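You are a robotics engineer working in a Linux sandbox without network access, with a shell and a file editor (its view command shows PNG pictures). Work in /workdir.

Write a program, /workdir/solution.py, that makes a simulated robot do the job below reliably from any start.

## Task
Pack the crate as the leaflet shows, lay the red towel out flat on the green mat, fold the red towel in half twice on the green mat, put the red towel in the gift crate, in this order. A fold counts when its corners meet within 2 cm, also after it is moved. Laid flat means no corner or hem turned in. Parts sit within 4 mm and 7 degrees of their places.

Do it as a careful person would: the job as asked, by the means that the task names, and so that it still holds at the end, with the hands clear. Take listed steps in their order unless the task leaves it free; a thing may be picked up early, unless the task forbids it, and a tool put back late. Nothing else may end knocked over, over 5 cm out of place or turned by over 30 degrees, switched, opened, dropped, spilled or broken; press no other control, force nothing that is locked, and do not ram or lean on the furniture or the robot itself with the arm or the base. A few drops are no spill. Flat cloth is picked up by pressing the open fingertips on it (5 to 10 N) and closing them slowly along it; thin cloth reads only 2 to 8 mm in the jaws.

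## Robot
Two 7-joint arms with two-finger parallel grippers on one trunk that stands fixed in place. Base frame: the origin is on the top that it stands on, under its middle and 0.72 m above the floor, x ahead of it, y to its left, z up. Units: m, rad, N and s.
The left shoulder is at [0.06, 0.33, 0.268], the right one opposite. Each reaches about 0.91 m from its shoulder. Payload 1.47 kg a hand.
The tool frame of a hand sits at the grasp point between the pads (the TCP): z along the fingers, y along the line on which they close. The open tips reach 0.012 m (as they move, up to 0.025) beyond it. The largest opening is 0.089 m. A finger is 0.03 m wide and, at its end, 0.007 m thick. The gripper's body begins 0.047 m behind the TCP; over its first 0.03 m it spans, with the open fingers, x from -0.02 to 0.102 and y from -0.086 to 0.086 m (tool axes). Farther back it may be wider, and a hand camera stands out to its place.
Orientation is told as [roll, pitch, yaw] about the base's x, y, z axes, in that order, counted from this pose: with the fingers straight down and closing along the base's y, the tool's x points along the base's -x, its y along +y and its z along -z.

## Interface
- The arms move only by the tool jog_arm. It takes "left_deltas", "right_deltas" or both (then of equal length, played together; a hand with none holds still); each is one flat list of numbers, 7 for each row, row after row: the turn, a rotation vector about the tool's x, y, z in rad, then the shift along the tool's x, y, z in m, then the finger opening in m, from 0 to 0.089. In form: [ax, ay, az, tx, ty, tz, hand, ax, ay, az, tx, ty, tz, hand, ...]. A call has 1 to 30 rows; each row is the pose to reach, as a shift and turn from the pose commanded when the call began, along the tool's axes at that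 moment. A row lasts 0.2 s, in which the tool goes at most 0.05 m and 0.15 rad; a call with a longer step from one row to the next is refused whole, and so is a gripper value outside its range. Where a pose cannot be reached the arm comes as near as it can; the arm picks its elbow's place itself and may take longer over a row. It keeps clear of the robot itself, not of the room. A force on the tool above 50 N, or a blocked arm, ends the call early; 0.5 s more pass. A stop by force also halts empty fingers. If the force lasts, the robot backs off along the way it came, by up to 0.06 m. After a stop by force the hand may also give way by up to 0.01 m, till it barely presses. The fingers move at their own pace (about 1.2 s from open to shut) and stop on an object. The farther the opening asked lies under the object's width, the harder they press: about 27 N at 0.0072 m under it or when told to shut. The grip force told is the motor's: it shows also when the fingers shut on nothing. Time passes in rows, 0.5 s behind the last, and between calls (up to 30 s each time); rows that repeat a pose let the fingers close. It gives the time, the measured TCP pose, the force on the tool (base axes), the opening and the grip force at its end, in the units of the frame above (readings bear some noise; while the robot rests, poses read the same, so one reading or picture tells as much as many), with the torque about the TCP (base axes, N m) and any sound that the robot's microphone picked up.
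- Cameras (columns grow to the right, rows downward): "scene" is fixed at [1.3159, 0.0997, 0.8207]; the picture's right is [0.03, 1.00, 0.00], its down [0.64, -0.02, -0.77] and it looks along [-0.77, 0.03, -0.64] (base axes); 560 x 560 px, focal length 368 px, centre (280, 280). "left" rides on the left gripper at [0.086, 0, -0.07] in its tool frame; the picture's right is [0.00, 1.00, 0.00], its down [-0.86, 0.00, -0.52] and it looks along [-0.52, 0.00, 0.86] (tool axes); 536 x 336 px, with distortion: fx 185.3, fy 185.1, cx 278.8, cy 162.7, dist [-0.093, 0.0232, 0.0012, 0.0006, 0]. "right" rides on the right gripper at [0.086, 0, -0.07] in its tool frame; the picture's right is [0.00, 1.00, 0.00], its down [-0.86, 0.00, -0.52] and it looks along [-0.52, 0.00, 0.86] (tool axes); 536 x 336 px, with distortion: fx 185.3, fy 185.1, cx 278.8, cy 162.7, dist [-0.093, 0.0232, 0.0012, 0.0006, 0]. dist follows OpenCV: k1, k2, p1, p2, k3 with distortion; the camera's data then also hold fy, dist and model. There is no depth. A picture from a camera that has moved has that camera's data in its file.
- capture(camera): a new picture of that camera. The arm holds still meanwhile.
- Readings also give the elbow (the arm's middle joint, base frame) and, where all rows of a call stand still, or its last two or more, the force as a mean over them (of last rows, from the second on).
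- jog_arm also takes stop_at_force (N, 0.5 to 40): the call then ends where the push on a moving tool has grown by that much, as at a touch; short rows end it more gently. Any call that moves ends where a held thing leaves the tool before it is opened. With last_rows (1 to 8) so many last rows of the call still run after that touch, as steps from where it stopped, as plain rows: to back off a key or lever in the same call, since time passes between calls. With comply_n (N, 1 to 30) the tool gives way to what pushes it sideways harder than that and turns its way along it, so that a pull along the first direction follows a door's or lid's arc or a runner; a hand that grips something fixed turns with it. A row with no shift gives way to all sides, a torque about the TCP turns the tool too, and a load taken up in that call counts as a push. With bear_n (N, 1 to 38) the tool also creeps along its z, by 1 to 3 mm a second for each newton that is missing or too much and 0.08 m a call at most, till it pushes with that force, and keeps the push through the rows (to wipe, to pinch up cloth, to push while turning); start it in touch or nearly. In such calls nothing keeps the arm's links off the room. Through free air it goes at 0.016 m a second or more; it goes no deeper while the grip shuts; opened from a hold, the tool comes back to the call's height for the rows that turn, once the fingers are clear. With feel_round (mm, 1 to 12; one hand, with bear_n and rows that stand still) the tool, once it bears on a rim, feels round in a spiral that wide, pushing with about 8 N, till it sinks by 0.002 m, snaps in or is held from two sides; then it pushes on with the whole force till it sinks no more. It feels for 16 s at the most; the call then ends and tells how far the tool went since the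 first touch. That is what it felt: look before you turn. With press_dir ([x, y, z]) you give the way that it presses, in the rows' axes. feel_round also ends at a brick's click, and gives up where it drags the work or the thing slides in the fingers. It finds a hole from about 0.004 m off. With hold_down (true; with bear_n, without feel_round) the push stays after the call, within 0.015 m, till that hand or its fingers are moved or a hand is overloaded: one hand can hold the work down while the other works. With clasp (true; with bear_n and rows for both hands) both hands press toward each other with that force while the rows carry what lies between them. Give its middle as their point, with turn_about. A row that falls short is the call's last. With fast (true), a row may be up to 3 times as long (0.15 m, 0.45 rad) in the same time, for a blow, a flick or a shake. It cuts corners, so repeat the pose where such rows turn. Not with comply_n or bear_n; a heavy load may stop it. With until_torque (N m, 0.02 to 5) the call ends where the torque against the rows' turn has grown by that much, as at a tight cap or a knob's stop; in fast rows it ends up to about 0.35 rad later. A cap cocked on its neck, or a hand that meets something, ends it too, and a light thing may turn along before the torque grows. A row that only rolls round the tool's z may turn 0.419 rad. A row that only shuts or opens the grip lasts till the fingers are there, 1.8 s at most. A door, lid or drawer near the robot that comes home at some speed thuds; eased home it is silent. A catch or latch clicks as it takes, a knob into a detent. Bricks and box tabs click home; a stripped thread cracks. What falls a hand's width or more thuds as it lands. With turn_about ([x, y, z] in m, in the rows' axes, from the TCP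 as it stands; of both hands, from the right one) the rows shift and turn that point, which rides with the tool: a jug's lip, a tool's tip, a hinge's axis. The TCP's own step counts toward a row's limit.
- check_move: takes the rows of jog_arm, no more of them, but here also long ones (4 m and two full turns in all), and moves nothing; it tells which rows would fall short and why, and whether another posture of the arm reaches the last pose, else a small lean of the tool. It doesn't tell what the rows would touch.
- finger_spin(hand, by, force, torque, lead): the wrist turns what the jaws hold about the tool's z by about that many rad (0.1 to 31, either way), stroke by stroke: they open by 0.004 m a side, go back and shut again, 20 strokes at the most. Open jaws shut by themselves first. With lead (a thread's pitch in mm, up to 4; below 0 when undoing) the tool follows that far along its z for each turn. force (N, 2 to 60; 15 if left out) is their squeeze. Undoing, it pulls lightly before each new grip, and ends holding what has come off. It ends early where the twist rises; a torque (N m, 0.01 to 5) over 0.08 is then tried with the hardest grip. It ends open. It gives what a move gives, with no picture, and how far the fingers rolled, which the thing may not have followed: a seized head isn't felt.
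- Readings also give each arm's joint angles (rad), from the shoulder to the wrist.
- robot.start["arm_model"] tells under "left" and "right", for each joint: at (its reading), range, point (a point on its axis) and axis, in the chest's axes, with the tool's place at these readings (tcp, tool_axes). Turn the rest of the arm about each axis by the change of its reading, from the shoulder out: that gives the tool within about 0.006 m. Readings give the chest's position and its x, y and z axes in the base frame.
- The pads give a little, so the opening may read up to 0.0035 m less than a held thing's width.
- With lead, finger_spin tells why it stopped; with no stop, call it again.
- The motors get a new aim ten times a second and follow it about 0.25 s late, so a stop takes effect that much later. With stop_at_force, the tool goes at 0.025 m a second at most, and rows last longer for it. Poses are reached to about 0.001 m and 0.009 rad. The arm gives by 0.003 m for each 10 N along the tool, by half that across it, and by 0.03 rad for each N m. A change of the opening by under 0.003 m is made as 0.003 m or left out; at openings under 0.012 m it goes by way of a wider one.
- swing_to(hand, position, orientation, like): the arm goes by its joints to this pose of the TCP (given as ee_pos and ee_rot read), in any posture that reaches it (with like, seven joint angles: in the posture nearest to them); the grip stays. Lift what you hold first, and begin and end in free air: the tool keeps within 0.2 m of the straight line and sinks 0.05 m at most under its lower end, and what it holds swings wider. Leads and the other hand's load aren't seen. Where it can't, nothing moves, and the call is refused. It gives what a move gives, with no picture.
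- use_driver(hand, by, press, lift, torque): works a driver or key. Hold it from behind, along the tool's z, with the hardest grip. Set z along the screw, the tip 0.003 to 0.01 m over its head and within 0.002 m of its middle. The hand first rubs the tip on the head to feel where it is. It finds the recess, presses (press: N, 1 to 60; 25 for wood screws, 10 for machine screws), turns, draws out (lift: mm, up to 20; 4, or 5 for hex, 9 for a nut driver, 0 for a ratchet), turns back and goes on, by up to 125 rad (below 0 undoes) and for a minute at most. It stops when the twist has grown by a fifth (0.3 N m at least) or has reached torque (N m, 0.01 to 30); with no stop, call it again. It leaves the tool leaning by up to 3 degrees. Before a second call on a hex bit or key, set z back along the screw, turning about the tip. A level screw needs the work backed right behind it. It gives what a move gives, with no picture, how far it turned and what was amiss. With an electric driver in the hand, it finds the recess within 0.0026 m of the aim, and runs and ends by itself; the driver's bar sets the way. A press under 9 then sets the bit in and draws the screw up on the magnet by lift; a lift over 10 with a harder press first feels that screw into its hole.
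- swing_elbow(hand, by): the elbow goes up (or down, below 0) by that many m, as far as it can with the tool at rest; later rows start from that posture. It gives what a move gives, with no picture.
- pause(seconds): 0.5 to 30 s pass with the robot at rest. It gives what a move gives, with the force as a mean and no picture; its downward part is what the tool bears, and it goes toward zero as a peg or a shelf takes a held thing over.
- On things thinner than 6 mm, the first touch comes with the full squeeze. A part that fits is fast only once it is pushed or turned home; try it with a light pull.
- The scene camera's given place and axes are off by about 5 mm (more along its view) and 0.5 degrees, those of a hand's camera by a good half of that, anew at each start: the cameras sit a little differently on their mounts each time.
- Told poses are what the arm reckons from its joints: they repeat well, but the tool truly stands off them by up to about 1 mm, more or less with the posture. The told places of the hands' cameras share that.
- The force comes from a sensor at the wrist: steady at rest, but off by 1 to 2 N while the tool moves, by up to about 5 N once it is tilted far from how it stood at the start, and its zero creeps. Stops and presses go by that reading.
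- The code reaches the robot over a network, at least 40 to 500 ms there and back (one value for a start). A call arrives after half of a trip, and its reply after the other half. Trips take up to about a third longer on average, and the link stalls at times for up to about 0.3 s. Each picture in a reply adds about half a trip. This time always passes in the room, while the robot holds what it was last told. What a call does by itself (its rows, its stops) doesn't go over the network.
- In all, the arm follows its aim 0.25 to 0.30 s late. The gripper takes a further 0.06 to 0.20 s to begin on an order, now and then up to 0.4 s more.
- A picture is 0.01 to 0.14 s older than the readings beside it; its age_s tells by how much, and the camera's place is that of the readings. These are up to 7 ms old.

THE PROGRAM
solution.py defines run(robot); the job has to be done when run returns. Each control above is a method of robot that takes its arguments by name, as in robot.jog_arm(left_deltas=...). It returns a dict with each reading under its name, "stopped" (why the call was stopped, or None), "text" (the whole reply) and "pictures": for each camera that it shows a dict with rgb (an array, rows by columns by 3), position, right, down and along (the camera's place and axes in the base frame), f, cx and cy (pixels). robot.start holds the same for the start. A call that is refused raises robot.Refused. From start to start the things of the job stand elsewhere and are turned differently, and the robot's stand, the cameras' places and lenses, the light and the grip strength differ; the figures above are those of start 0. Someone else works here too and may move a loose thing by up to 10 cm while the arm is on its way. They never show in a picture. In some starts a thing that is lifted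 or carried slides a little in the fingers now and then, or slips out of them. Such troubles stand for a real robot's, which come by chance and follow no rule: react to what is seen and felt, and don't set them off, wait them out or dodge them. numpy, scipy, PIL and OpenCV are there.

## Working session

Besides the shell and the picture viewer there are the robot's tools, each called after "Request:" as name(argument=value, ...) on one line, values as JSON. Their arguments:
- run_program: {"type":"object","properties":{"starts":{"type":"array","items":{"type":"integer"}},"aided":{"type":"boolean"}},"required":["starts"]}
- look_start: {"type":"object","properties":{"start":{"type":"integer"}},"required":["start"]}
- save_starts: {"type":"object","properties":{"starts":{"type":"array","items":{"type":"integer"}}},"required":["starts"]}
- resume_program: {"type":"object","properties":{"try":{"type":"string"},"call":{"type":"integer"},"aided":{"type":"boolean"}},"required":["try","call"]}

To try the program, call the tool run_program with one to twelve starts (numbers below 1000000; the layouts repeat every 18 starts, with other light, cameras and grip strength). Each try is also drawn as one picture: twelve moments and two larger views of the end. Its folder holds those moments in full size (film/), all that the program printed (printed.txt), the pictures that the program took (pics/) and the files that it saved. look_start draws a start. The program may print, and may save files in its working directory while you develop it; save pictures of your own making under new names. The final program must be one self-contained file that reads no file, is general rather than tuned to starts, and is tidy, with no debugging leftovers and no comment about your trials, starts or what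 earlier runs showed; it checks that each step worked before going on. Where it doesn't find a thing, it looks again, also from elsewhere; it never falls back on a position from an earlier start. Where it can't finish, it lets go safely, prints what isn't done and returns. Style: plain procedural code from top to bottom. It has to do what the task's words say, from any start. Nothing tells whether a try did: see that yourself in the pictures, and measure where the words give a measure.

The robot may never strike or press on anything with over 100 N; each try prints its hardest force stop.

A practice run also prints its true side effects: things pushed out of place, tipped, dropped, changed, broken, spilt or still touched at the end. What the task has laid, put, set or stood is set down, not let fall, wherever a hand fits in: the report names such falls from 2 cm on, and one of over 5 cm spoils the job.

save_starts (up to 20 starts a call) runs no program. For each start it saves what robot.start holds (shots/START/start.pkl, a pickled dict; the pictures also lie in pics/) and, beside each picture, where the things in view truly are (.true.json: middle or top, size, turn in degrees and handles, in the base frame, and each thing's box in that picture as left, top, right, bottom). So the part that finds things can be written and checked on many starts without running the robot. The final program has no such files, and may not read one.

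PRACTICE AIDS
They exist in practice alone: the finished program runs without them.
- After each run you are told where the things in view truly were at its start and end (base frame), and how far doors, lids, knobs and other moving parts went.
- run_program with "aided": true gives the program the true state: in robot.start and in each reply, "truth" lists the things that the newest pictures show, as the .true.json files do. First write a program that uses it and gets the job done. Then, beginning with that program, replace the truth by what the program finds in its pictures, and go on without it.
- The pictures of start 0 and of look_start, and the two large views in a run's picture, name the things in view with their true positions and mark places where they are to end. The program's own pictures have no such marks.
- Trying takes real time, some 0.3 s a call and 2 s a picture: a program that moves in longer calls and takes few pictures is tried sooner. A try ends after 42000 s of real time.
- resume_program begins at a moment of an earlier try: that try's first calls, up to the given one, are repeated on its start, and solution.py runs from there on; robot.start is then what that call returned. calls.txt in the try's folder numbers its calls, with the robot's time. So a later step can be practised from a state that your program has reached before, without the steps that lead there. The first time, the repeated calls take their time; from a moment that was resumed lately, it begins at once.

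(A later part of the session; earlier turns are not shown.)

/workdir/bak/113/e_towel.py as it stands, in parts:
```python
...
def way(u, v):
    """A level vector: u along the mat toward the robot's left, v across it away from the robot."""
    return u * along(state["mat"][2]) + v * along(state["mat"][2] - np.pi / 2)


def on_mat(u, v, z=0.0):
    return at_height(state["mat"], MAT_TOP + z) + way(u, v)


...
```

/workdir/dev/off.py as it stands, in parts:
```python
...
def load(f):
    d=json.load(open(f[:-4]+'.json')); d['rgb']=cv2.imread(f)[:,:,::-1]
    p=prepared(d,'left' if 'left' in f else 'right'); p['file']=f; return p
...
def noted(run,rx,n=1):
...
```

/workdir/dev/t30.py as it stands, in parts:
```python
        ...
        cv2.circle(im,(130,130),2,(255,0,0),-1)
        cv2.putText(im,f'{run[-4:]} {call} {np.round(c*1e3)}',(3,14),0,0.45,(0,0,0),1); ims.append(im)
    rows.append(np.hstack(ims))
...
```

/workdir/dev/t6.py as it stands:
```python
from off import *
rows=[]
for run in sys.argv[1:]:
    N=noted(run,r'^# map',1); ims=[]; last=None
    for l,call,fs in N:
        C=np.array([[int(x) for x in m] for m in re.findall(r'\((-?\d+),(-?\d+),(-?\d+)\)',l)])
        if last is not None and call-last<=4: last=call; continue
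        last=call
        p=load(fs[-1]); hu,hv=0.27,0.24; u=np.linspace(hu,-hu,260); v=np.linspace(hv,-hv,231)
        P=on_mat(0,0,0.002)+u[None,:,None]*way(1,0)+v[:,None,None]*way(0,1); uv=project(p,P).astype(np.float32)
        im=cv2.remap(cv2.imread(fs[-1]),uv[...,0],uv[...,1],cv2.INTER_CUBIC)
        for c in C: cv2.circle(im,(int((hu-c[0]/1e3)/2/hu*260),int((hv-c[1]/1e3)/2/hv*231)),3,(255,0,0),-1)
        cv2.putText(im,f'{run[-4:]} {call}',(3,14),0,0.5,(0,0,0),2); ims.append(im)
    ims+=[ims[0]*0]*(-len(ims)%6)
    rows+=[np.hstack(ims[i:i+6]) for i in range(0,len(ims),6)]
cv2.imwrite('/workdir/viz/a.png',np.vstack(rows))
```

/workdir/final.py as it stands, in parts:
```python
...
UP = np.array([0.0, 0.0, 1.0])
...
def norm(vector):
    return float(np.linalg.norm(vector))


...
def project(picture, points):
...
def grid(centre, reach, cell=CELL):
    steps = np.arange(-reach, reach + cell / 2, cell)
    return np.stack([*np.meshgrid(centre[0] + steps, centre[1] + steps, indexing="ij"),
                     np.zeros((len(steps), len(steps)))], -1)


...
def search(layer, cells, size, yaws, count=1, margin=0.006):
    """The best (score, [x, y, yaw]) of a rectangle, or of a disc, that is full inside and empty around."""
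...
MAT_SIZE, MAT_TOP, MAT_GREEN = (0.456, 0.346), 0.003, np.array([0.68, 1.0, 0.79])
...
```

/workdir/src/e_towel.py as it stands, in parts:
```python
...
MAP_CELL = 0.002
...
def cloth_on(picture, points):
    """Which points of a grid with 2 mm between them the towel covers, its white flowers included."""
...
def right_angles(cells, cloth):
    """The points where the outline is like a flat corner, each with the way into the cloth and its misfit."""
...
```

View /workdir/viz/a.png

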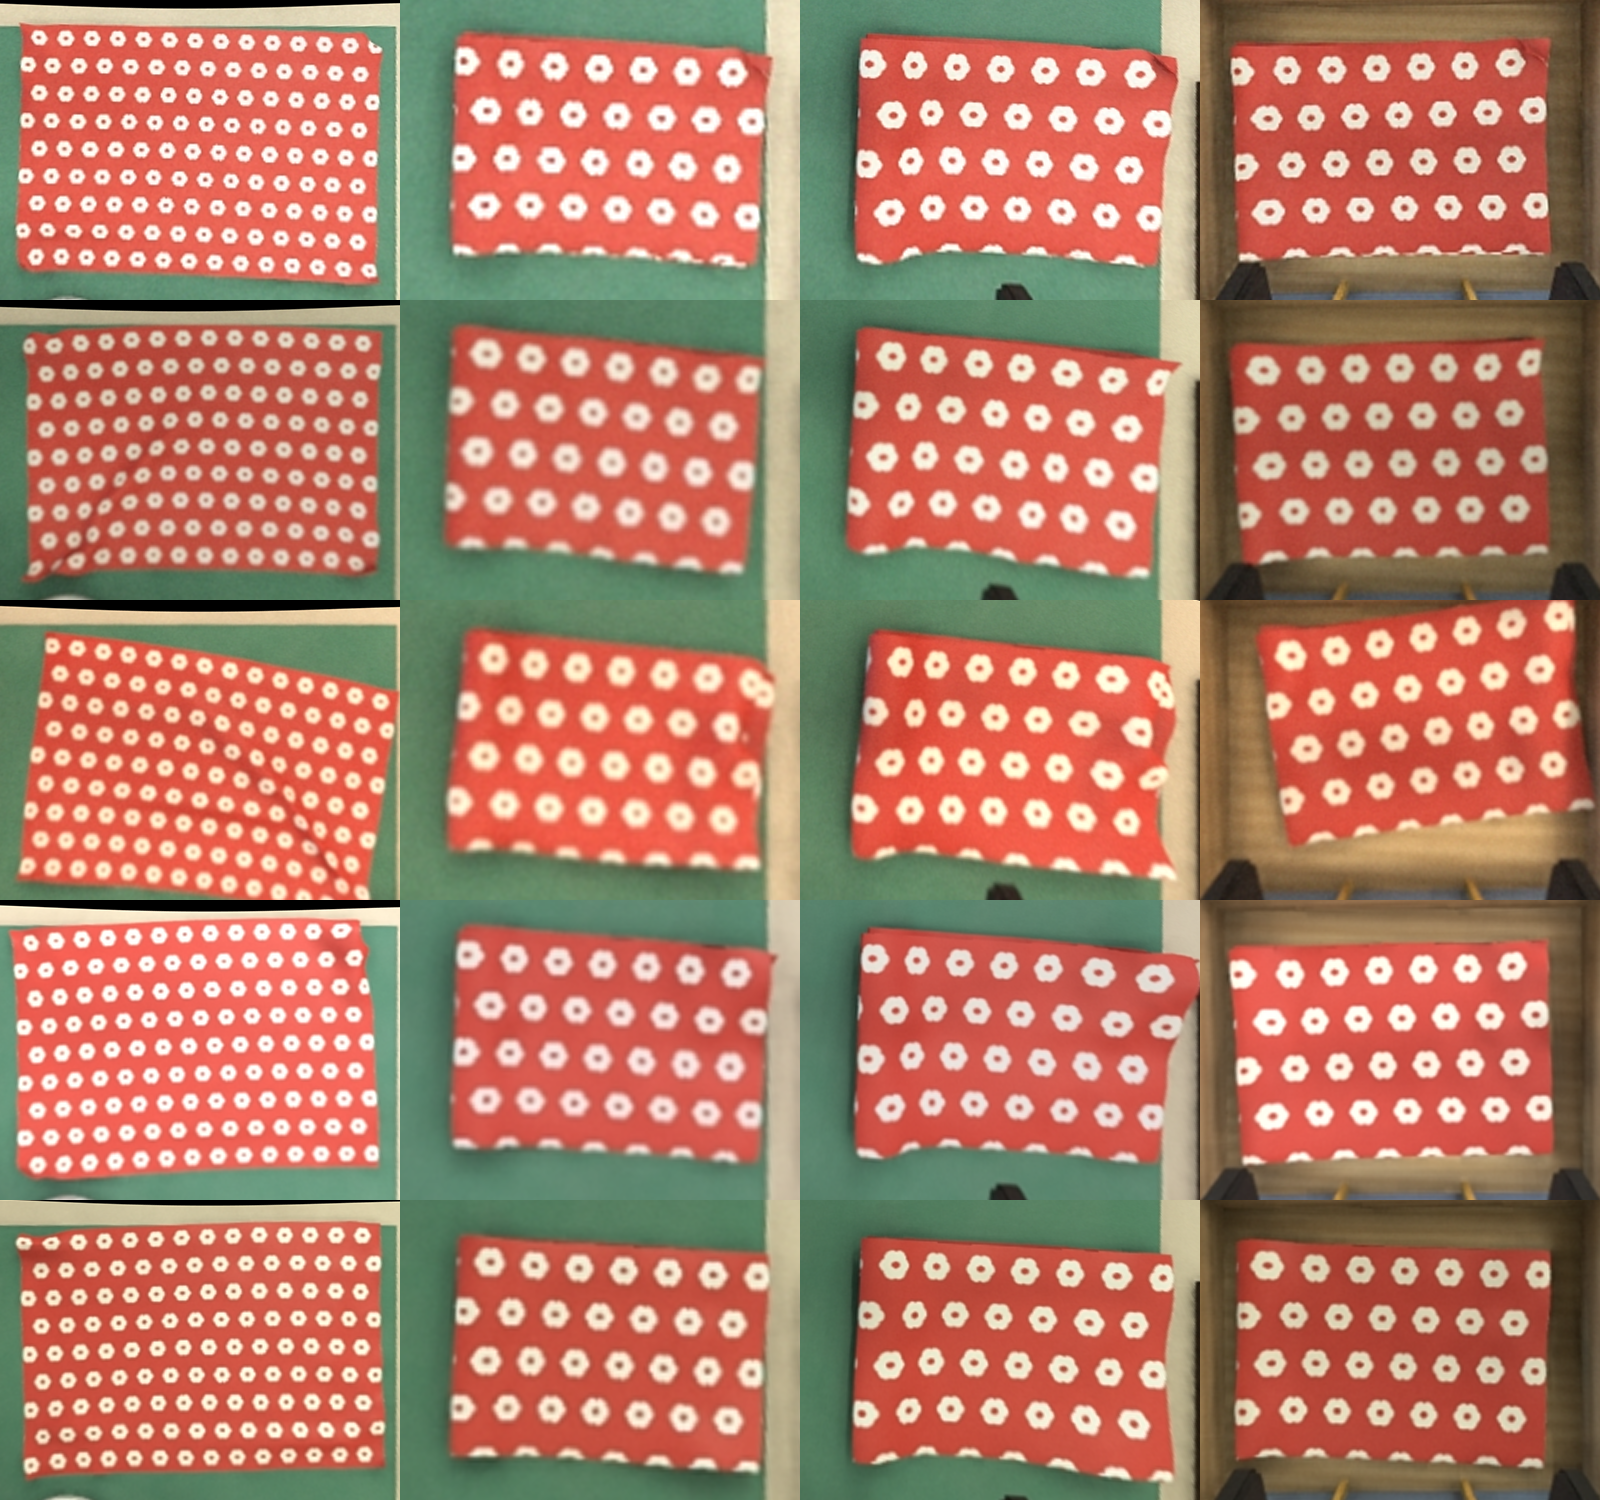

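```bash
cd /workdir; cat > dev/t32.py <<'E'
import glob,re,os,sys,numpy as np
def pts(l): return np.array([[int(x) for x in m] for m in re.findall(r'\((-?\d+),(-?\d+),(-?\d+)\)',l)])
for d in sorted(glob.glob('/workdir/runs/1[2-4]*_start*')):
    if not os.path.exists(d+'/log.txt'): continue
    C=None;pend=[];G=''
    for l in open(d+'/log.txt'):
        if l.startswith('# gaps'): G=l[7:].strip()
        if l.startswith('# map'):
            N=pts(l)
            if len(N)!=4: continue
            for c,P,h in pend:
                k=np.argmin(np.linalg.norm(C[:,:2]-c[:2],axis=1))
                print(os.path.basename(d),h,c,'before',C[k],'pat',P[k],'after',N[k],'others moved',np.delete(np.linalg.norm(N-C,axis=1),k).round(),G)
            pend=[];C=N
        elif l.startswith('# smoothed') and len(pts(l))==5: pend.append((pts(l)[0],pts(l)[1:],l.split()[2][0]))
E
python dev/t32.py | cut -c1-220 | grep -v "^141_start1028\|^141_start1069\|^141_start1033" | tail -50; grep -l "pat" dev/*.py | head; grep -h "^# pat" runs/*/log.txt | head -20
```

```text
133_start1012 l [ 185 -110    0] before [186 -40  13] pat [ 165 -109   15] after [ 163 -110   14] others moved [ 4. 13. 35.] [0.0094 0.0032 0.0065 0.0019]
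133_start1012 r [-194 -119    0] before [-196  -61    4] pat [-199  -59    4] after [-199  -59    4] others moved [74. 13. 35.] [0.0094 0.0032 0.0065 0.0019]
133_start1021 l [ 190 -101    0] before [186 -87  17] pat [188 -90  14] after [188 -90  14] others moved [0. 0. 0.] [0.0138 0.0043 0.0023 0.0021]
133_start1021 l [ 189 -101    0] before [188 -90  14] pat [188 -91  13] after [188 -91  13] others moved [0. 0. 0.] [0.0123 0.0057 0.0035 0.0029]
140_start1013 l [179 -98   0] before [167 -74  24] pat [182 -96  15] after [182 -96  15] others moved [0. 4. 0.] [0.0153 0.0051 0.0049 0.0065]
140_start1013 l [-207  166    0] before [-210  166    1] pat [-214  167    1] after [-214  167    1] others moved [ 0.  0. 28.] [0.0153 0.0051 0.0049 0.0065]
140_start1022 l [190 -97   0] before [189 -90   2] pat [188 -93   1] after [162 -96   2] others moved [35. 17. 42.] [0.0146 0.0113 0.0044 0.0066]
140_start1022 r [-188 -131    0] before [-199 -121    2] pat [-185 -151    4] after [-228 -102    1] others moved [28. 17. 42.] [0.0146 0.0113 0.0044 0.0066]
140_start1022 l [-212  143    0] before [-215  140    2] pat [-240  174   -2] after [-240  174   -2] others moved [35. 28. 17.] [0.0146 0.0113 0.0044 0.0066]
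140_start1029 l [168 178   0] before [178 172   1] pat [179 173   1] after [179 173   1] others moved [0. 1. 0.] [0.0042 0.0077 0.0108 0.0052]
141_start1013 l [197 103   2] before [171  97  35] pat [194 120   7] after [194 120   7] others moved [13.  2.  4.] 
141_start1013 l [191 117   2] before [169 114  20] pat [169 120   8] after [169 120   8] others moved [1. 0. 0.] 
141_start1013 l [-211  169    0] before [-218  165    1] pat [-221  184   -2] after [-221  184   -2] others moved [18.  4.  3.] [0.0046 0.0045 0.0049 0.0076]
141_start1013 l [-210  180    0] before [-221  184   -2] pat [-223  203   -2] after [-223  203   -2] others moved [21. 14.  2.] [0.0055 0.0053 0.002  0.0182]
141_start1013 l [192 109   2] before [127  66  35] pat [178 108  42] after [178 108  43] others moved [0. 0. 0.] [0.0055 0.0053 0.002  0.0182]
141_start1026 l [135 141   2] before [124 143   5] pat [124 143   4] after [124 143   4] others moved [0. 0. 0.] 
141_start1039 l [218  76   2] before [167  76   1] pat [170  77   1] after [170  77   1] others moved [0. 0. 0.] 
141_start1039 l [ 182 -101    0] before [188 -89  17] pat [189 -92  16] after [244  15  15] others moved [ 70. 109.  11.] [0.0238 0.0042 0.0082 0.0039]
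141_start1039 l [175 174   0] before [182 149  19] pat [163 249 -21] after [163 249 -21] others moved [ 70. 118.  11.] [0.0238 0.0042 0.0082 0.0039]
141_start1039 l [216 105   2] before [203 113  29] pat [205 111  27] after [205 111  27] others moved [0. 0. 0.] [0.0238 0.0042 0.0082 0.0039]
141_start1039 l [-202  169    0] before [-208  167    1] pat [-208  167    1] after [-208  167    1] others moved [0. 0. 0.] [0.0069 0.0068 0.0032 0.0084]
148_start1048 l [183 -91   0] before [191 -84   1] pat [191 -84   1] after [197 -66   1] others moved [34.  0.  5.] [0.0131 0.0037 0.013  0.0046]
148_start1048 l [169 184   0] before [168 177   5] pat [163 210  -2] after [163 210  -2] others moved [ 0.  5. 19.] [0.0131 0.0037 0.013  0.0046]
149_start1047 l [ 174 -108    0] before [190 -74   5] pat [188 -91   2] after [ 183 -110   20] others moved [ 0.  0. 55.] [0.0345 0.0312 0.0045 0.0039]
149_start1047 r [-202 -109    0] before [-206  -57    7] pat [-206  -78    2] after [-207 -112    7] others moved [ 0.  0. 40.] [0.0345 0.0312 0.0045 0.0039]
149_start1049 l [ 183 -113    0] before [183 -93   1] pat [183 -93   0] after [179 -92   1] others moved [34. 74. 30.] [0.0198 0.0293 0.0038 0.0047]
149_start1049 r [-195 -136    0] before [-197 -110   12] pat [-191 -139    1] after [-192 -137    1] others moved [34. 74.  4.] [0.0198 0.0293 0.0038 0.0047]
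149_start1049 l [ 172 -106    0] before [179 -92   1] pat [179 -92   1] after [179 -92   1] others moved [ 7. 21. 17.] [0.0268 0.0438 0.0035 0.0062]
149_start1049 r [-193 -187    0] before [-192 -137    1] pat [-199 -152    1] after [-199 -152    1] others moved [ 7. 21.  0.] [0.0268 0.0438 0.0035 0.0062]
149_start1057 l [ 179 -110    0] before [189 -58   3] pat [185 -78  12] after [232 -53   5] others moved [67. 12. 46.] [0.0394 0.0314 0.0168 0.0031]
149_start1057 r [-198 -111    0] before [-202  -59    3] pat [-203 -120    2] after [-160 -111   10] others moved [43. 12. 46.] [0.0394 0.0314 0.0168 0.0031]
149_start1057 l [183 161   0] before [174 131   1] pat [188 173   4] after [182 176  -2] others moved [43. 67. 12.] [0.0394 0.0314 0.0168 0.0031]
149_start1105 l [ 182 -104    0] before [189 -95  21] pat [ 190 -111    1] after [ 190 -105   15] others moved [2. 0. 1.] [0.0113 0.0021 0.0042 0.002 ]
dev/corn.py
dev/corn2.py
dev/dry.py
dev/exp120.py
dev/exp128.py
dev/fall.py
dev/fit.py
dev/hems.py
dev/hems3.py
dev/kin.py
# patted ('(14,23,2) (16,1,1) (18,1,2) (11,8,15)', 0.26, 0.027) 22
# patted ('(485,18,3) (476,1,3) (473,-4,7) (483,9,23)', 0.25, 0.034) 25
# patted ('(296,-7,4) (300,-6,3) (299,-2,3) (325,0,3)', 0.25, 0.031) 31
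# patted ('(270,1,5) (280,-11,3) (295,-9,4) (294,17,3)', 0.26, 0.029) 32
# patted ('(315,23,3) (376,211,-145) (439,226,-233) (320,171,31)', 0.18, 0.06) 335
# patted ('(488,98,17) (494,144,7) (491,151,10) (466,135,3)', 0.26, 0.035) 54
```

```bash
cd /workdir/dev; cat > t33.py <<'E'
from off import *
ims=[]
for run in sys.argv[1:]:
    N=noted(run,r'^# (map|gaps|smoothed)',3)
    for i,(l,call,fs) in enumerate(N):
        after=l.startswith('# map') and N[i-1][0].startswith('# smoothed')
        before=l.startswith('# gaps') and i+1<len(N) and N[i+1][0].startswith('# smoothed') and not N[i-4][0].startswith('# smoothed')
        if not (after or before): continue
        f=fs[-1] if after else fs[0]
        p=load(f); hu,hv=0.26,0.2; u=np.linspace(hu,-hu,390); v=np.linspace(hv,-hv,300)+0.02
        P=on_mat(0,0,0.002)+u[None,:,None]*way(1,0)+v[:,None,None]*way(0,1); uv=project(p,P).astype(np.float32)
        im=cv2.remap(cv2.imread(f),uv[...,0],uv[...,1],cv2.INTER_CUBIC)
        cv2.putText(im,f'{run[-4:]} {call} '+('after' if after else 'BEFORE'),(3,14),0,0.5,(255,255,0),2); ims.append(im)
ims+=[ims[0]*0]*(-len(ims)%4)
cv2.imwrite('/workdir/viz/a.png',np.vstack([np.hstack(ims[i:i+4]) for i in range(0,len(ims),4)]))
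E
python t33.py 150_start2001 150_start2004 150_start2005 150_start2006 150_start2010 150_start2011; cd ..; grep -h "^# smoothed" -B5 runs/150_start2001/log.txt runs/150_start2004/log.txt | cut -c1-150; sed -n '/^def draw_nearer/,/^def /p' bak/148/e_towel.py
```

```text
# spread (-12,26,0) [0.3921 0.275 ] 0.998 [0.0116 0.0034 0.0041 0.0067] -0.0049
669 jog_a t=1388.7 (2) l n=12 p=[0.212, 0.4893, 0.0936] r=[0.206, -0.459, -2.388] F=[0.0, -0.3, 0.3] T=[0.05, -0.03, -0.02] w=0.0 g=23.1 q=[-0.41, -0.
670 jog_a t=1390.2 (1) l n=4 p=[0.1948, 0.4796, 0.0376] r=[0.206, -0.459, -2.388] F=[0.0, -0.3, 0.2] T=[0.03, -0.02, -0.02] w=0.0 g=23.0 q=[-0.4, -0.0
671 jog_a t=1393.2 (4) l n=11 p=[0.106, 0.4295, 0.0367] r=[0.206, -0.457, -2.387] F=[0.2, -0.2, 0.0] T=[0.01, 0.0, -0.03] w=0.0 g=22.3 q=[-0.68, -0.46
672 jog_a t=1395.4 (3) l n=12 p=[0.1055, 0.4299, 0.0322] r=[0.206, -0.459, -2.388] F=[0.1, -0.6, 1.2] T=[0.05, -0.04, -0.04] w=0.0 g=22.7 q=[-0.68, -0
# smoothed left (173,-106,0) 
--
674 jog_a t=1398.0 (1) l n=4 p=[0.1668, 0.5671, 0.1199] r=[0.206, -0.461, -2.387] F=[0.1, -0.6, 0.3] T=[0.08, -0.02, -0.04] w=0.0 g=22.9 q=[-0.53, -0.
675 jog_a t=1401.8 (2) l n=14 p=[0.437, 0.2801, 0.0865] r=[-0.004, -0.004, -2.34] F=[-0.1, -0.3, 0.4] T=[0.04, -0.02, -0.01] w=0.0 g=22.4 q=[0.02, -0.
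676 jog_a t=1403.3 (1) l n=4 p=[0.4547, 0.2902, 0.0316] r=[-0.004, -0.004, -2.34] F=[0.1, -0.2, 0.5] T=[0.02, 0.01, -0.01] w=0.0 g=22.3 q=[0.01, 0.16,
677 jog_a t=1406.2 (6) l n=11 p=[0.5437, 0.3402, 0.0311] r=[-0.004, -0.004, -2.339] F=[-0.5, -0.1, 0.6] T=[0.01, 0.01, -0.01] w=0.0 g=22.2 q=[-0.06, 0
678 jog_a t=1407.9 (3) l n=12 p=[0.5437, 0.3399, 0.0298] r=[-0.004, -0.002, -2.34] F=[-0.6, -0.3, 1.8] T=[0.05, 0.0, 0.0] w=0.0 g=22.3 q=[-0.06, 0.38,
# smoothed left (-199,167,0) 
--
814 pause t=1674.3 (1) l n=0 p=[0.2117, 0.4919, 0.0931] r=[0.19, -0.464, -2.365] F=[0.1, -0.6, 0.2] T=[0.08, -0.01, -0.03] w=0.0 g=22.8 q=[-0.39, -0.2
814 pause t=1674.3 (1) r n=0 p=[0.3783, -0.4149, 0.3397] r=[-0.002, 0.005, 2.885] F=[-0.4, -0.8, -0.3] T=[0.13, -0.06, -0.02] w=0.0496 g=0.0 q=[-0.02,
815 jog_a t=1675.8 (1) l n=4 p=[0.1943, 0.4813, 0.0381] r=[0.19, -0.466, -2.365] F=[-0.1, -0.4, 0.4] T=[0.06, -0.04, -0.02] w=0.0 g=22.7 q=[-0.38, -0.
816 jog_a t=1678.8 (5) l n=11 p=[0.1065, 0.4297, 0.0361] r=[0.192, -0.463, -2.365] F=[0.1, -0.4, 0.2] T=[0.05, -0.01, -0.03] w=0.0 g=22.6 q=[-0.67, -0
817 jog_a t=1680.8 (3) l n=12 p=[0.1064, 0.43, 0.0328] r=[0.19, -0.464, -2.365] F=[-0.1, -0.6, 1.6] T=[0.05, -0.06, -0.02] w=0.0 g=22.8 q=[-0.66, -0.4
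# smoothed left (173,-106,0) 
--
820 jog_a t=1688.1 (3) r n=15 p=[0.3893, 0.0445, 0.3403] r=[-0.002, 0.003, -2.288] F=[-0.3, -0.9, -0.3] T=[0.15, -0.05, 0.0] w=0.0496 g=0.1 q=[0.5, 0.
821 jog_a t=1690.6 (2) r n=9 p=[0.4287, 0.2728, 0.0893] r=[0.005, 0.009, -2.316] F=[0.0, -0.9, 0.2] T=[0.14, -0.01, -0.01] w=0.0 g=20.0 q=[0.89, 1.06,
822 jog_a t=1693.0 (2) r n=4 p=[0.4193, 0.2556, 0.0328] r=[0.005, 0.007, -2.316] F=[-0.3, -0.9, -0.4] T=[0.14, -0.04, -0.01] w=0.0 g=20.5 q=[0.85, 1.0
823 jog_a t=1695.9 (5) r n=11 p=[0.3744, 0.1633, 0.0325] r=[0.003, 0.009, -2.316] F=[-0.3, -0.4, -0.4] T=[0.11, -0.05, 0.0] w=0.0 g=20.1 q=[0.72, 0.66
824 jog_a t=1698.0 (5) r n=13 p=[0.3755, 0.1641, 0.0292] r=[0.005, 0.007, -2.316] F=[-0.6, -1.3, 0.7] T=[0.11, -0.04, 0.0] w=0.0 g=20.2 q=[0.72, 0.67,
# smoothed right (-206,-92,0) 
--
463 jog_a t=1152.1 (3) r n=15 p=[0.389, 0.047, 0.34] r=[0.003, -0.003, -2.288] F=[-0.3, 0.0, -0.3] T=[0.02, -0.01, 0.03] w=0.05 g=0.0 q=[0.62, 0.08, 0
464 jog_a t=1155.8 (3) r n=9 p=[0.421, 0.2625, 0.0892] r=[-0.001, 0.0, -2.358] F=[-0.2, 0.0, -0.2] T=[0.0, -0.01, 0.02] w=0.0 g=16.0 q=[0.92, 0.98, 0.
465 jog_a t=1158.6 (3) r n=4 p=[0.4098, 0.2451, 0.0322] r=[-0.001, 0.0, -2.358] F=[-0.1, -0.3, -0.1] T=[0.05, 0.01, 0.03] w=0.0 g=16.5 q=[0.9, 0.95, 0
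466 jog_a t=1162.0 (8) r n=11 p=[0.3614, 0.1555, 0.032] r=[-0.001, 0.0, -2.358] F=[0.2, 0.1, -0.3] T=[0.05, 0.06, 0.02] w=0.0 g=16.5 q=[0.83, 0.61, 0.
467 jog_a t=1164.1 (8) r n=13 p=[0.362, 0.1565, 0.0295] r=[-0.001, 0.0, -2.358] F=[-0.2, -0.4, 0.8] T=[0.04, 0.01, 0.02] w=0.0 g=16.2 q=[0.83, 0.62, 0
# smoothed right (-204,-108,0) 
def draw_nearer(cells, cloth):
    """Draws each end of the towel that overhangs the mat's far edge back, with the fingertips on its near corner."""
    middle, (out, far), sides = frame_of(cells, cloth)
    for hand, side in zip(HANDS, (1, -1)):
        corner = middle + (side * sides[0] * out + sides[1] * far) / 2
        shift = mat_place(corner)[1] - MAT_SIZE[1] / 2 + 0.005
        if shift > 0.011:
            place, axes = fingertips_on(hand, corner - 0.035 * side * out - (sides[1] - 0.035 + shift) * far, far)
            approach(hand, place + shift * far + 0.03 * UP, axes, 0.0)
            descend(hand, place[2] - 0.008, 2.0, step=0.002)
            move(hand, aim(hand)[0] - shift * far, step=0.003, bear_n=3.0, press_dir=list(-axes[2]))
            note("drawn", hand, shift, corners())
            lift_off(hand)


def smooth_corners(cells, cloth, gaps):
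```

View /workdir/viz/a.png

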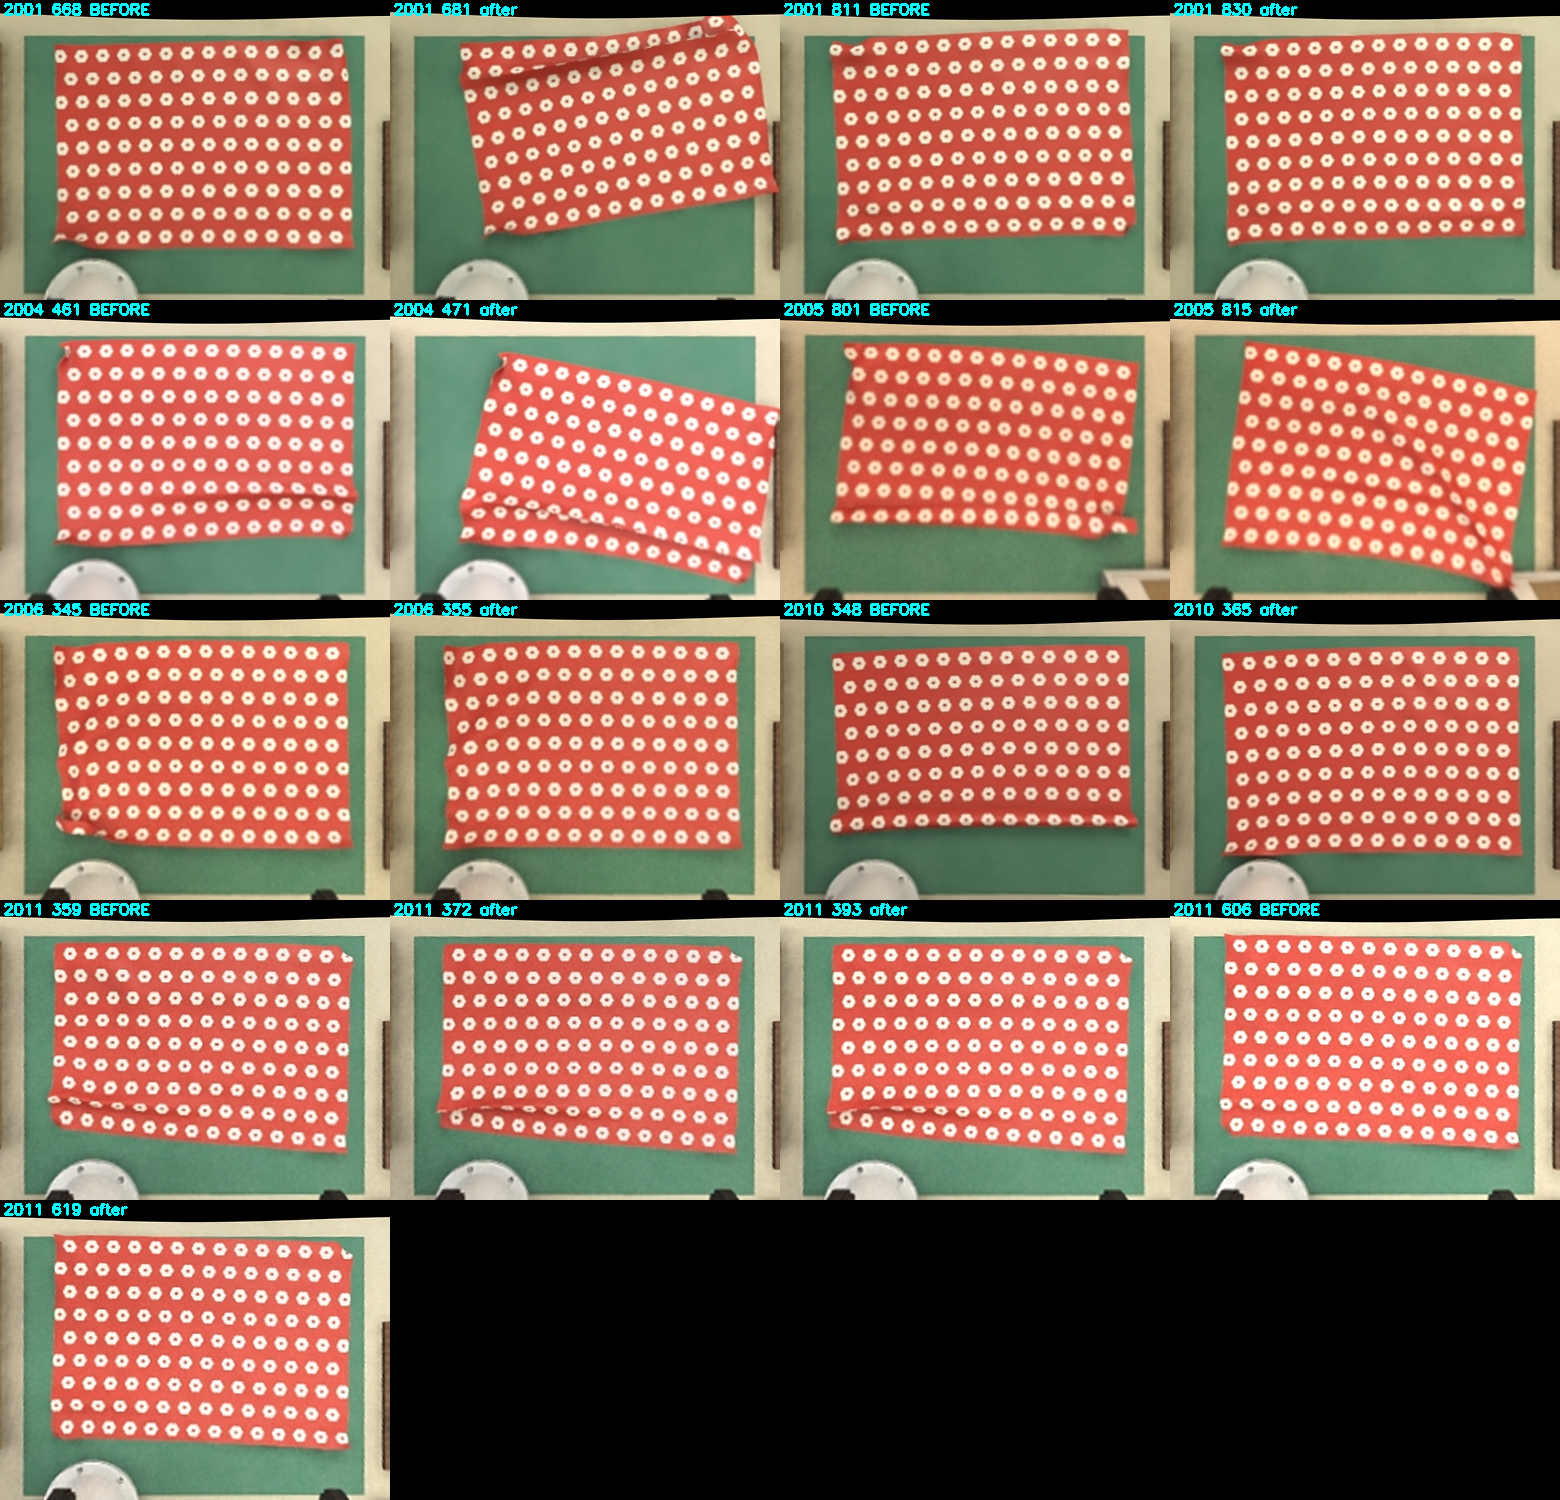

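```bash
cd /workdir; grep -h "^# \(drawn\|map\|FLAT\|gaps\)" runs/148_start*/log.txt | grep -B1 -A2 drawn | cut -c1-130; sed -n '/^def lay_out/,$p' bak/148/e_towel.py | head -30; cd dev; cat > t34.py <<'E'
from off import *
ims=[]
for run in sorted(glob.glob('/workdir/runs/150_*')+glob.glob('/workdir/runs/149_*')):
    run=os.path.basename(run)
    for l,call,fs in noted(run,r'^# hem',1):
        E=np.array([[int(x) for x in m] for m in re.findall(r'\((-?\d+),(-?\d+),(-?\d+)\)',l)])/1e3
        if 'True' in l or norm(E[0]-E[1])<0.379 or E[0][1]==-0.22: continue
        p=load(fs[-1]); cells=grid(on_mat(0,0.035),0.4,MAP_CELL)+(MAT_TOP+0.002)*UP; cloth=cloth_on(p,cells); R=right_angles(cells,cloth)
        r,lf=[min(R,key=lambda c:norm(c[0]-on_mat(*e))) for e in E]
        hu,hv=0.26,0.2; u=np.linspace(hu,-hu,390); v=np.linspace(hv,-hv,300)
        P=on_mat(0,0,0.002)+u[None,:,None]*way(1,0)+v[:,None,None]*way(0,1); uv=project(p,P).astype(np.float32)
        im=cv2.remap(cv2.imread(fs[-1]),uv[...,0],uv[...,1],cv2.INTER_CUBIC)
        for c in E: cv2.circle(im,(int((hu-c[0])/2/hu*390),int((hv-c[1])/2/hv*300)),2,(255,0,0),-1)
        cv2.putText(im,f'{run[-4:]} {call} {norm(E[0]-E[1]):.3f} L{lf[2]:.2f} R{r[2]:.2f} {lf[1]@r[1]:.2f}',(3,290),0,0.5,(255,0,0),2); ims.append(im)
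ims+=[ims[0]*0]*(-len(ims)%4)
cv2.imwrite('/workdir/viz/a.png',np.vstack([np.hstack(ims[i:i+4]) for i in range(0,len(ims),4)]))
E
python t34.py
```

```text
# map ('(163,210,-2) (-220,161,1) (-198,-110,12) (197,-66,1)', 0.99, 0.015)
# drawn left 0.03088715270104111 ('(176,192,2) (-219,161,1) (-198,-110,12) (197,-85,1)', 1.0, 0.016)
# map ('(177,191,2) (-219,161,1) (-198,-110,12) (195,-85,1)', 1.0, 0.016)
# map ('(177,191,2) (-219,161,1) (-198,-110,12) (195,-85,1)', 1.0, 0.016)
--
# map ('(-201,-111,7) (180,-71,9) (177,190,0) (-215,165,2)', 1.0, 0.012)
# drawn left 0.02515892094386182 ('(-201,-111,7) (177,-94,10) (190,167,3) (-206,164,1)', 0.99, 0.016)
# map ('(-201,-111,7) (175,-94,10) (190,167,3) (-206,164,1)', 0.99, 0.016)
# map ('(-201,-111,7) (175,-94,10) (190,167,3) (-206,164,1)', 0.99, 0.016)
def lay_out():
    """Goes on spreading the towel till it lies flat on the mat; gives its map."""
    touched, lays, troubles = 0, 0, []
    for number in range(ROUNDS):
        try:
            if number - 1 in troubles:
                put_down()
            held = holds_cloth("right")
            view = cells, cloth, _ = towel_map(0.03 if held else 0.0)
            spread = not held and spread_out(cells, cloth, np.array([0.02, 0.04]))
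            if spread and beyond_mat(cells, cloth) < 0.014 + 0.004 * touched:
                gaps = np.where(CORNERS[:, 0] > 0, *(corner_gaps(*towel_map(aside)[:2]) for aside in (0.16, -0.16)))
                note("gaps", gaps)
                if spread_out(cells, cloth, 0.016) and gaps.max() < FLAT_GAP + 0.0016 * touched:
                    return view
                if touched < 2:
                    touched += 1
                    smooth_corners(cells, cloth, gaps)
                    continue
            elif spread and beyond_mat(cells, cloth) < 0.05 and touched < 2:
                touched += 1
                draw_nearer(cells, cloth)
                continue
            touched, lays, hem = 0, lays + 1, open_hem(*view)
            if hem and (lays < 5 or flat_hem(*hem[:2])):
                lay_by_hem(*hem)
            elif held:
                put_down()
            else:
                lays = 0
```

View /workdir/viz/a.png

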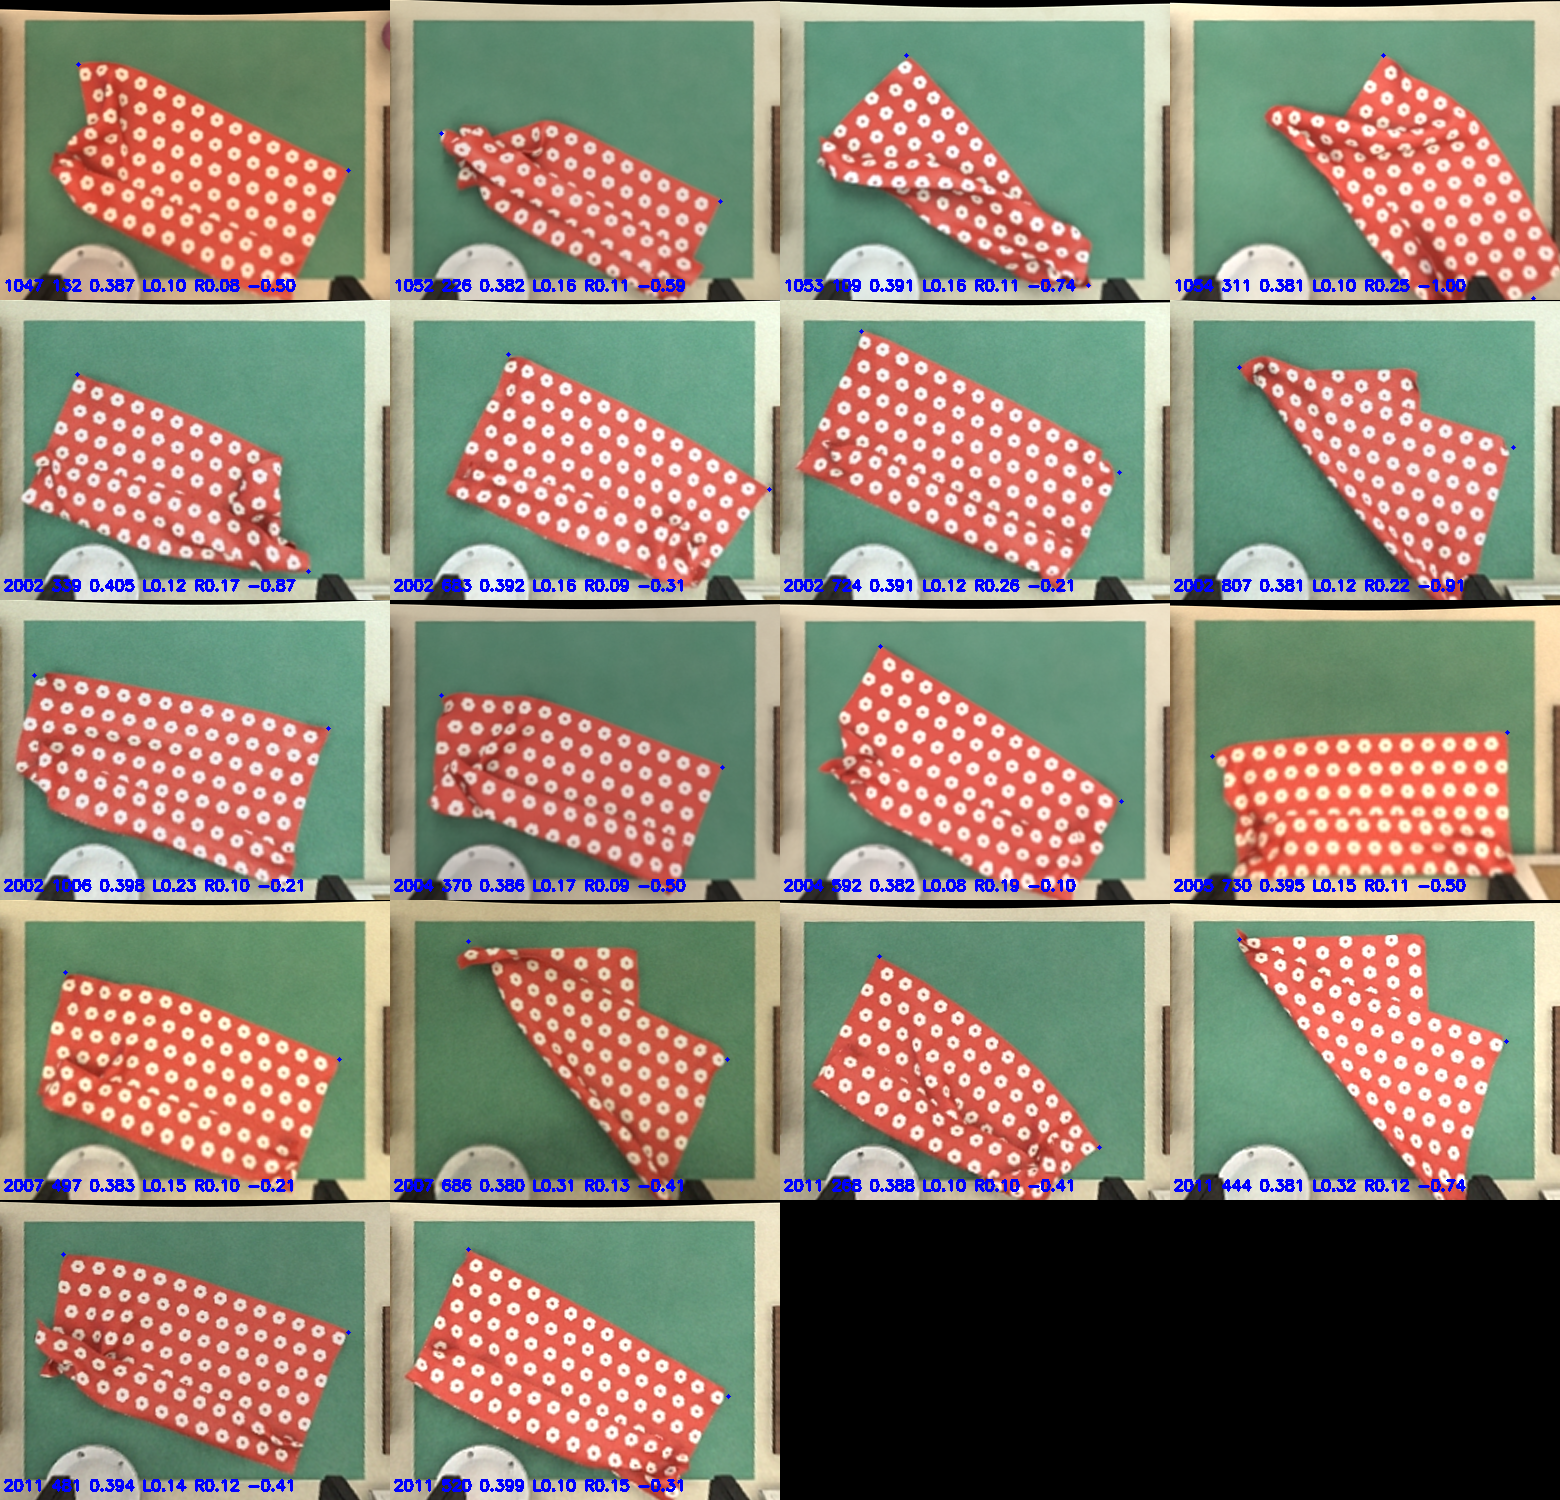

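```bash
cd /workdir; cat > dev/t35.py <<'E'
import glob,re,os,sys,numpy as np
tot={}
for d in sorted(glob.glob('/workdir/runs/1[45][0189]_start*')):
    L=open(d+'/log.txt').read().split('\n'); ctx=''
    for i,l in enumerate(L):
        if l.startswith('# hem'): ctx='flat' if 'True' in l else 'hem'
        elif l.startswith('# map'): ctx='D'
        elif l.startswith('# FLAT'): ctx='fold'
        elif l.startswith('# edge'): ctx='clamp'
        if l.startswith('# gathered') and ctx!='clamp':
            w=l.split(); r=eval(re.search(r' r=(\[.*?\])',L[i-1]).group(1)); lean=np.hypot(r[0],r[1])*np.sign(r[1])
            k=(ctx,w[2],'lean+' if lean>0.12 else 'lean-' if lean<-0.12 else 'up'); t=tot.setdefault(k,[0,0]); t[0]+=1
            if float(w[4])<=0.0014: t[1]+=1; print(os.path.basename(d),L[i-1].split()[0],ctx,*w[2:],'lean %.2f yaw %.2f'%(lean,r[2]))
for k in sorted(tot): print(k,tot[k])
E
python dev/t35.py; grep -n "50 N\|force on the tool \(was\|exce\|went\|is\)" runs/150_start2007/log.txt | cut -c1-420 | head -3; cd dev; python t6.py 150_start2001 150_start2008 150_start2009
```

```text
141_start1026 461 flat right (-158,-99,2) 0.0 23.1 lean 0.00 yaw -1.46
141_start1028 698 hem left (146,35,2) 0.0009 27.9 lean 0.00 yaw 2.51
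141_start1069 666 D left (-232,-183,2) 0.0 22.3 lean 0.00 yaw 0.84
148_start1049 477 hem right (-149,-60,38) 0.0 21.5 lean 0.00 yaw -0.42
148_start1049 515 hem left (130,114,42) 0.0 19.7 lean 0.00 yaw -1.47
148_start1052 311 hem left (137,79,40) 0.0 20.5 lean 0.00 yaw -1.78
148_start1052 318 hem left (130,75,40) 0.0 20.7 lean 0.00 yaw -1.78
148_start1053 304 hem right (-69,-135,41) 0.0 22.1 lean 0.00 yaw -2.72
148_start1053 311 hem right (-66,-130,37) 0.0011 28.1 lean 0.00 yaw -2.73
148_start1053 332 hem right (-156,-82,38) 0.0 22.5 lean 0.00 yaw -0.32
148_start1105 544 hem right (-172,6,38) 0.0 17.4 lean -0.00 yaw -0.73
148_start1105 554 hem right (-164,6,42) 0.0 17.3 lean -0.00 yaw -0.73
148_start1105 578 hem right (-182,-148,69) 0.0 16.7 lean 0.00 yaw -2.10
148_start1105 616 hem right (-164,-29,40) 0.0 17.2 lean 0.00 yaw -0.63
148_start1105 625 hem right (-158,-29,37) 0.0 17.2 lean 0.00 yaw -0.63
149_start1049 111 hem right (-135,-45,2) 0.0013 19.3 lean 0.00 yaw -1.16
149_start1049 347 flat right (-230,45,2) 0.0 21.8 lean 0.45 yaw -1.04
149_start1049 353 flat right (-222,43,2) 0.0 22.6 lean 0.46 yaw -1.04
149_start1050 105 hem right (-218,-180,2) 0.0 21.8 lean 0.00 yaw -1.36
149_start1052 285 D left (-8,-37,2) 0.0013 27.7 lean 0.00 yaw -2.52
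149_start1057 241 flat left (148,97,2) 0.0 23.2 lean -0.00 yaw 1.94
150_start2001 411 hem right (-177,2,2) 0.0 20.5 lean 0.00 yaw -0.42
150_start2001 421 hem right (-169,2,2) 0.0012 27.6 lean 0.00 yaw -0.42
150_start2001 856 fold right (-192,39,0) 0.0 21.7 lean -0.02 yaw -0.76
150_start2002 262 hem left (-46,135,2) 0.0 20.7 lean 0.00 yaw -2.83
150_start2004 546 hem right (-174,31,2) 0.0 22.7 lean -0.55 yaw -0.21
150_start2007 288 hem right (-217,-187,2) 0.0 22.7 lean -0.01 yaw -1.36
150_start2007 294 hem right (-211,-181,2) 0.0 22.3 lean 0.00 yaw -1.36
150_start2007 314 hem right (-219,-188,2) 0.0 22.3 lean -0.00 yaw -1.25
150_start2007 320 hem right (-213,-183,2) 0.0 20.7 lean -0.01 yaw -1.25
150_start2007 702 hem right (-172,-12,2) 0.0 20.5 lean 0.00 yaw -0.83
150_start2007 710 hem right (-164,-11,2) 0.0 23.3 lean -0.00 yaw -0.84
150_start2008 497 hem right (-153,-36,2) 0.0014 12.8 lean 0.00 yaw -0.84
150_start2009 481 D left (-18,136,2) 0.0011 27.9 lean 0.00 yaw -2.93
150_start2009 488 D left (-17,128,2) 0.0011 28.3 lean 0.00 yaw -2.94
('D', 'left', 'lean-') [1, 0]
('D', 'left', 'up') [130, 4]
('flat', 'left', 'up') [56, 1]
('flat', 'right', 'lean+') [4, 2]
('flat', 'right', 'up') [52, 1]
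('fold', 'left', 'up') [37, 0]
('fold', 'right', 'lean+') [2, 0]
('fold', 'right', 'up') [35, 1]
('hem', 'left', 'lean+') [1, 0]
('hem', 'left', 'lean-') [3, 0]
('hem', 'left', 'up') [162, 5]
('hem', 'right', 'lean-') [10, 1]
('hem', 'right', 'up') [111, 20]
236:179 jog_a t=420.5 (6) l n=24 p=[-0.0333, 0.5888, 0.0697] r=[0.002, 0.197, -0.791] F=[0.4, 0.4, -1.0] T=[-0.05, 0.05, 0.03] w=0.0524 g=27.5 q=[-1.85, -0.47, -0.07, 3.06, -0.31, 0.38, 0.71] {'stop_at_force': 3.0} ['stops so far: 1, the hardest at 50 N', 'stopped in row 23 (left hand): the force on the tool passed its limit at 50 N (the readings are from after the stop); the commanded pose is now the measured one']
238:180 jog_a t=421.8 (1) l n=1 p=[-0.0334, 0.589, 0.0699] r=[0.002, 0.197, -0.791] F=[0.4, 0.4, 0.1] T=[-0.05, 0.05, 0.04] w=0.0592 g=0.0 q=[-1.85, -0.47, -0.07, 3.06, -0.31, 0.38, 0.71]  ['stops so far: 1, the hardest at 50 N']
239:181 jog_a t=423.6 (1) l n=4 p=[-0.0328, 0.5884, 0.133] r=[0.003, 0.199, -0.791] F=[0.5, 0.5, -0.3] T=[-0.07, 0.06, 0.03] w=0.0592 g=0.0 q=[-1.78, -0.74, -0.1, 2.99, -0.24, 0.72, 0.65]  ['stops so far: 1, the hardest at 50 N']
```

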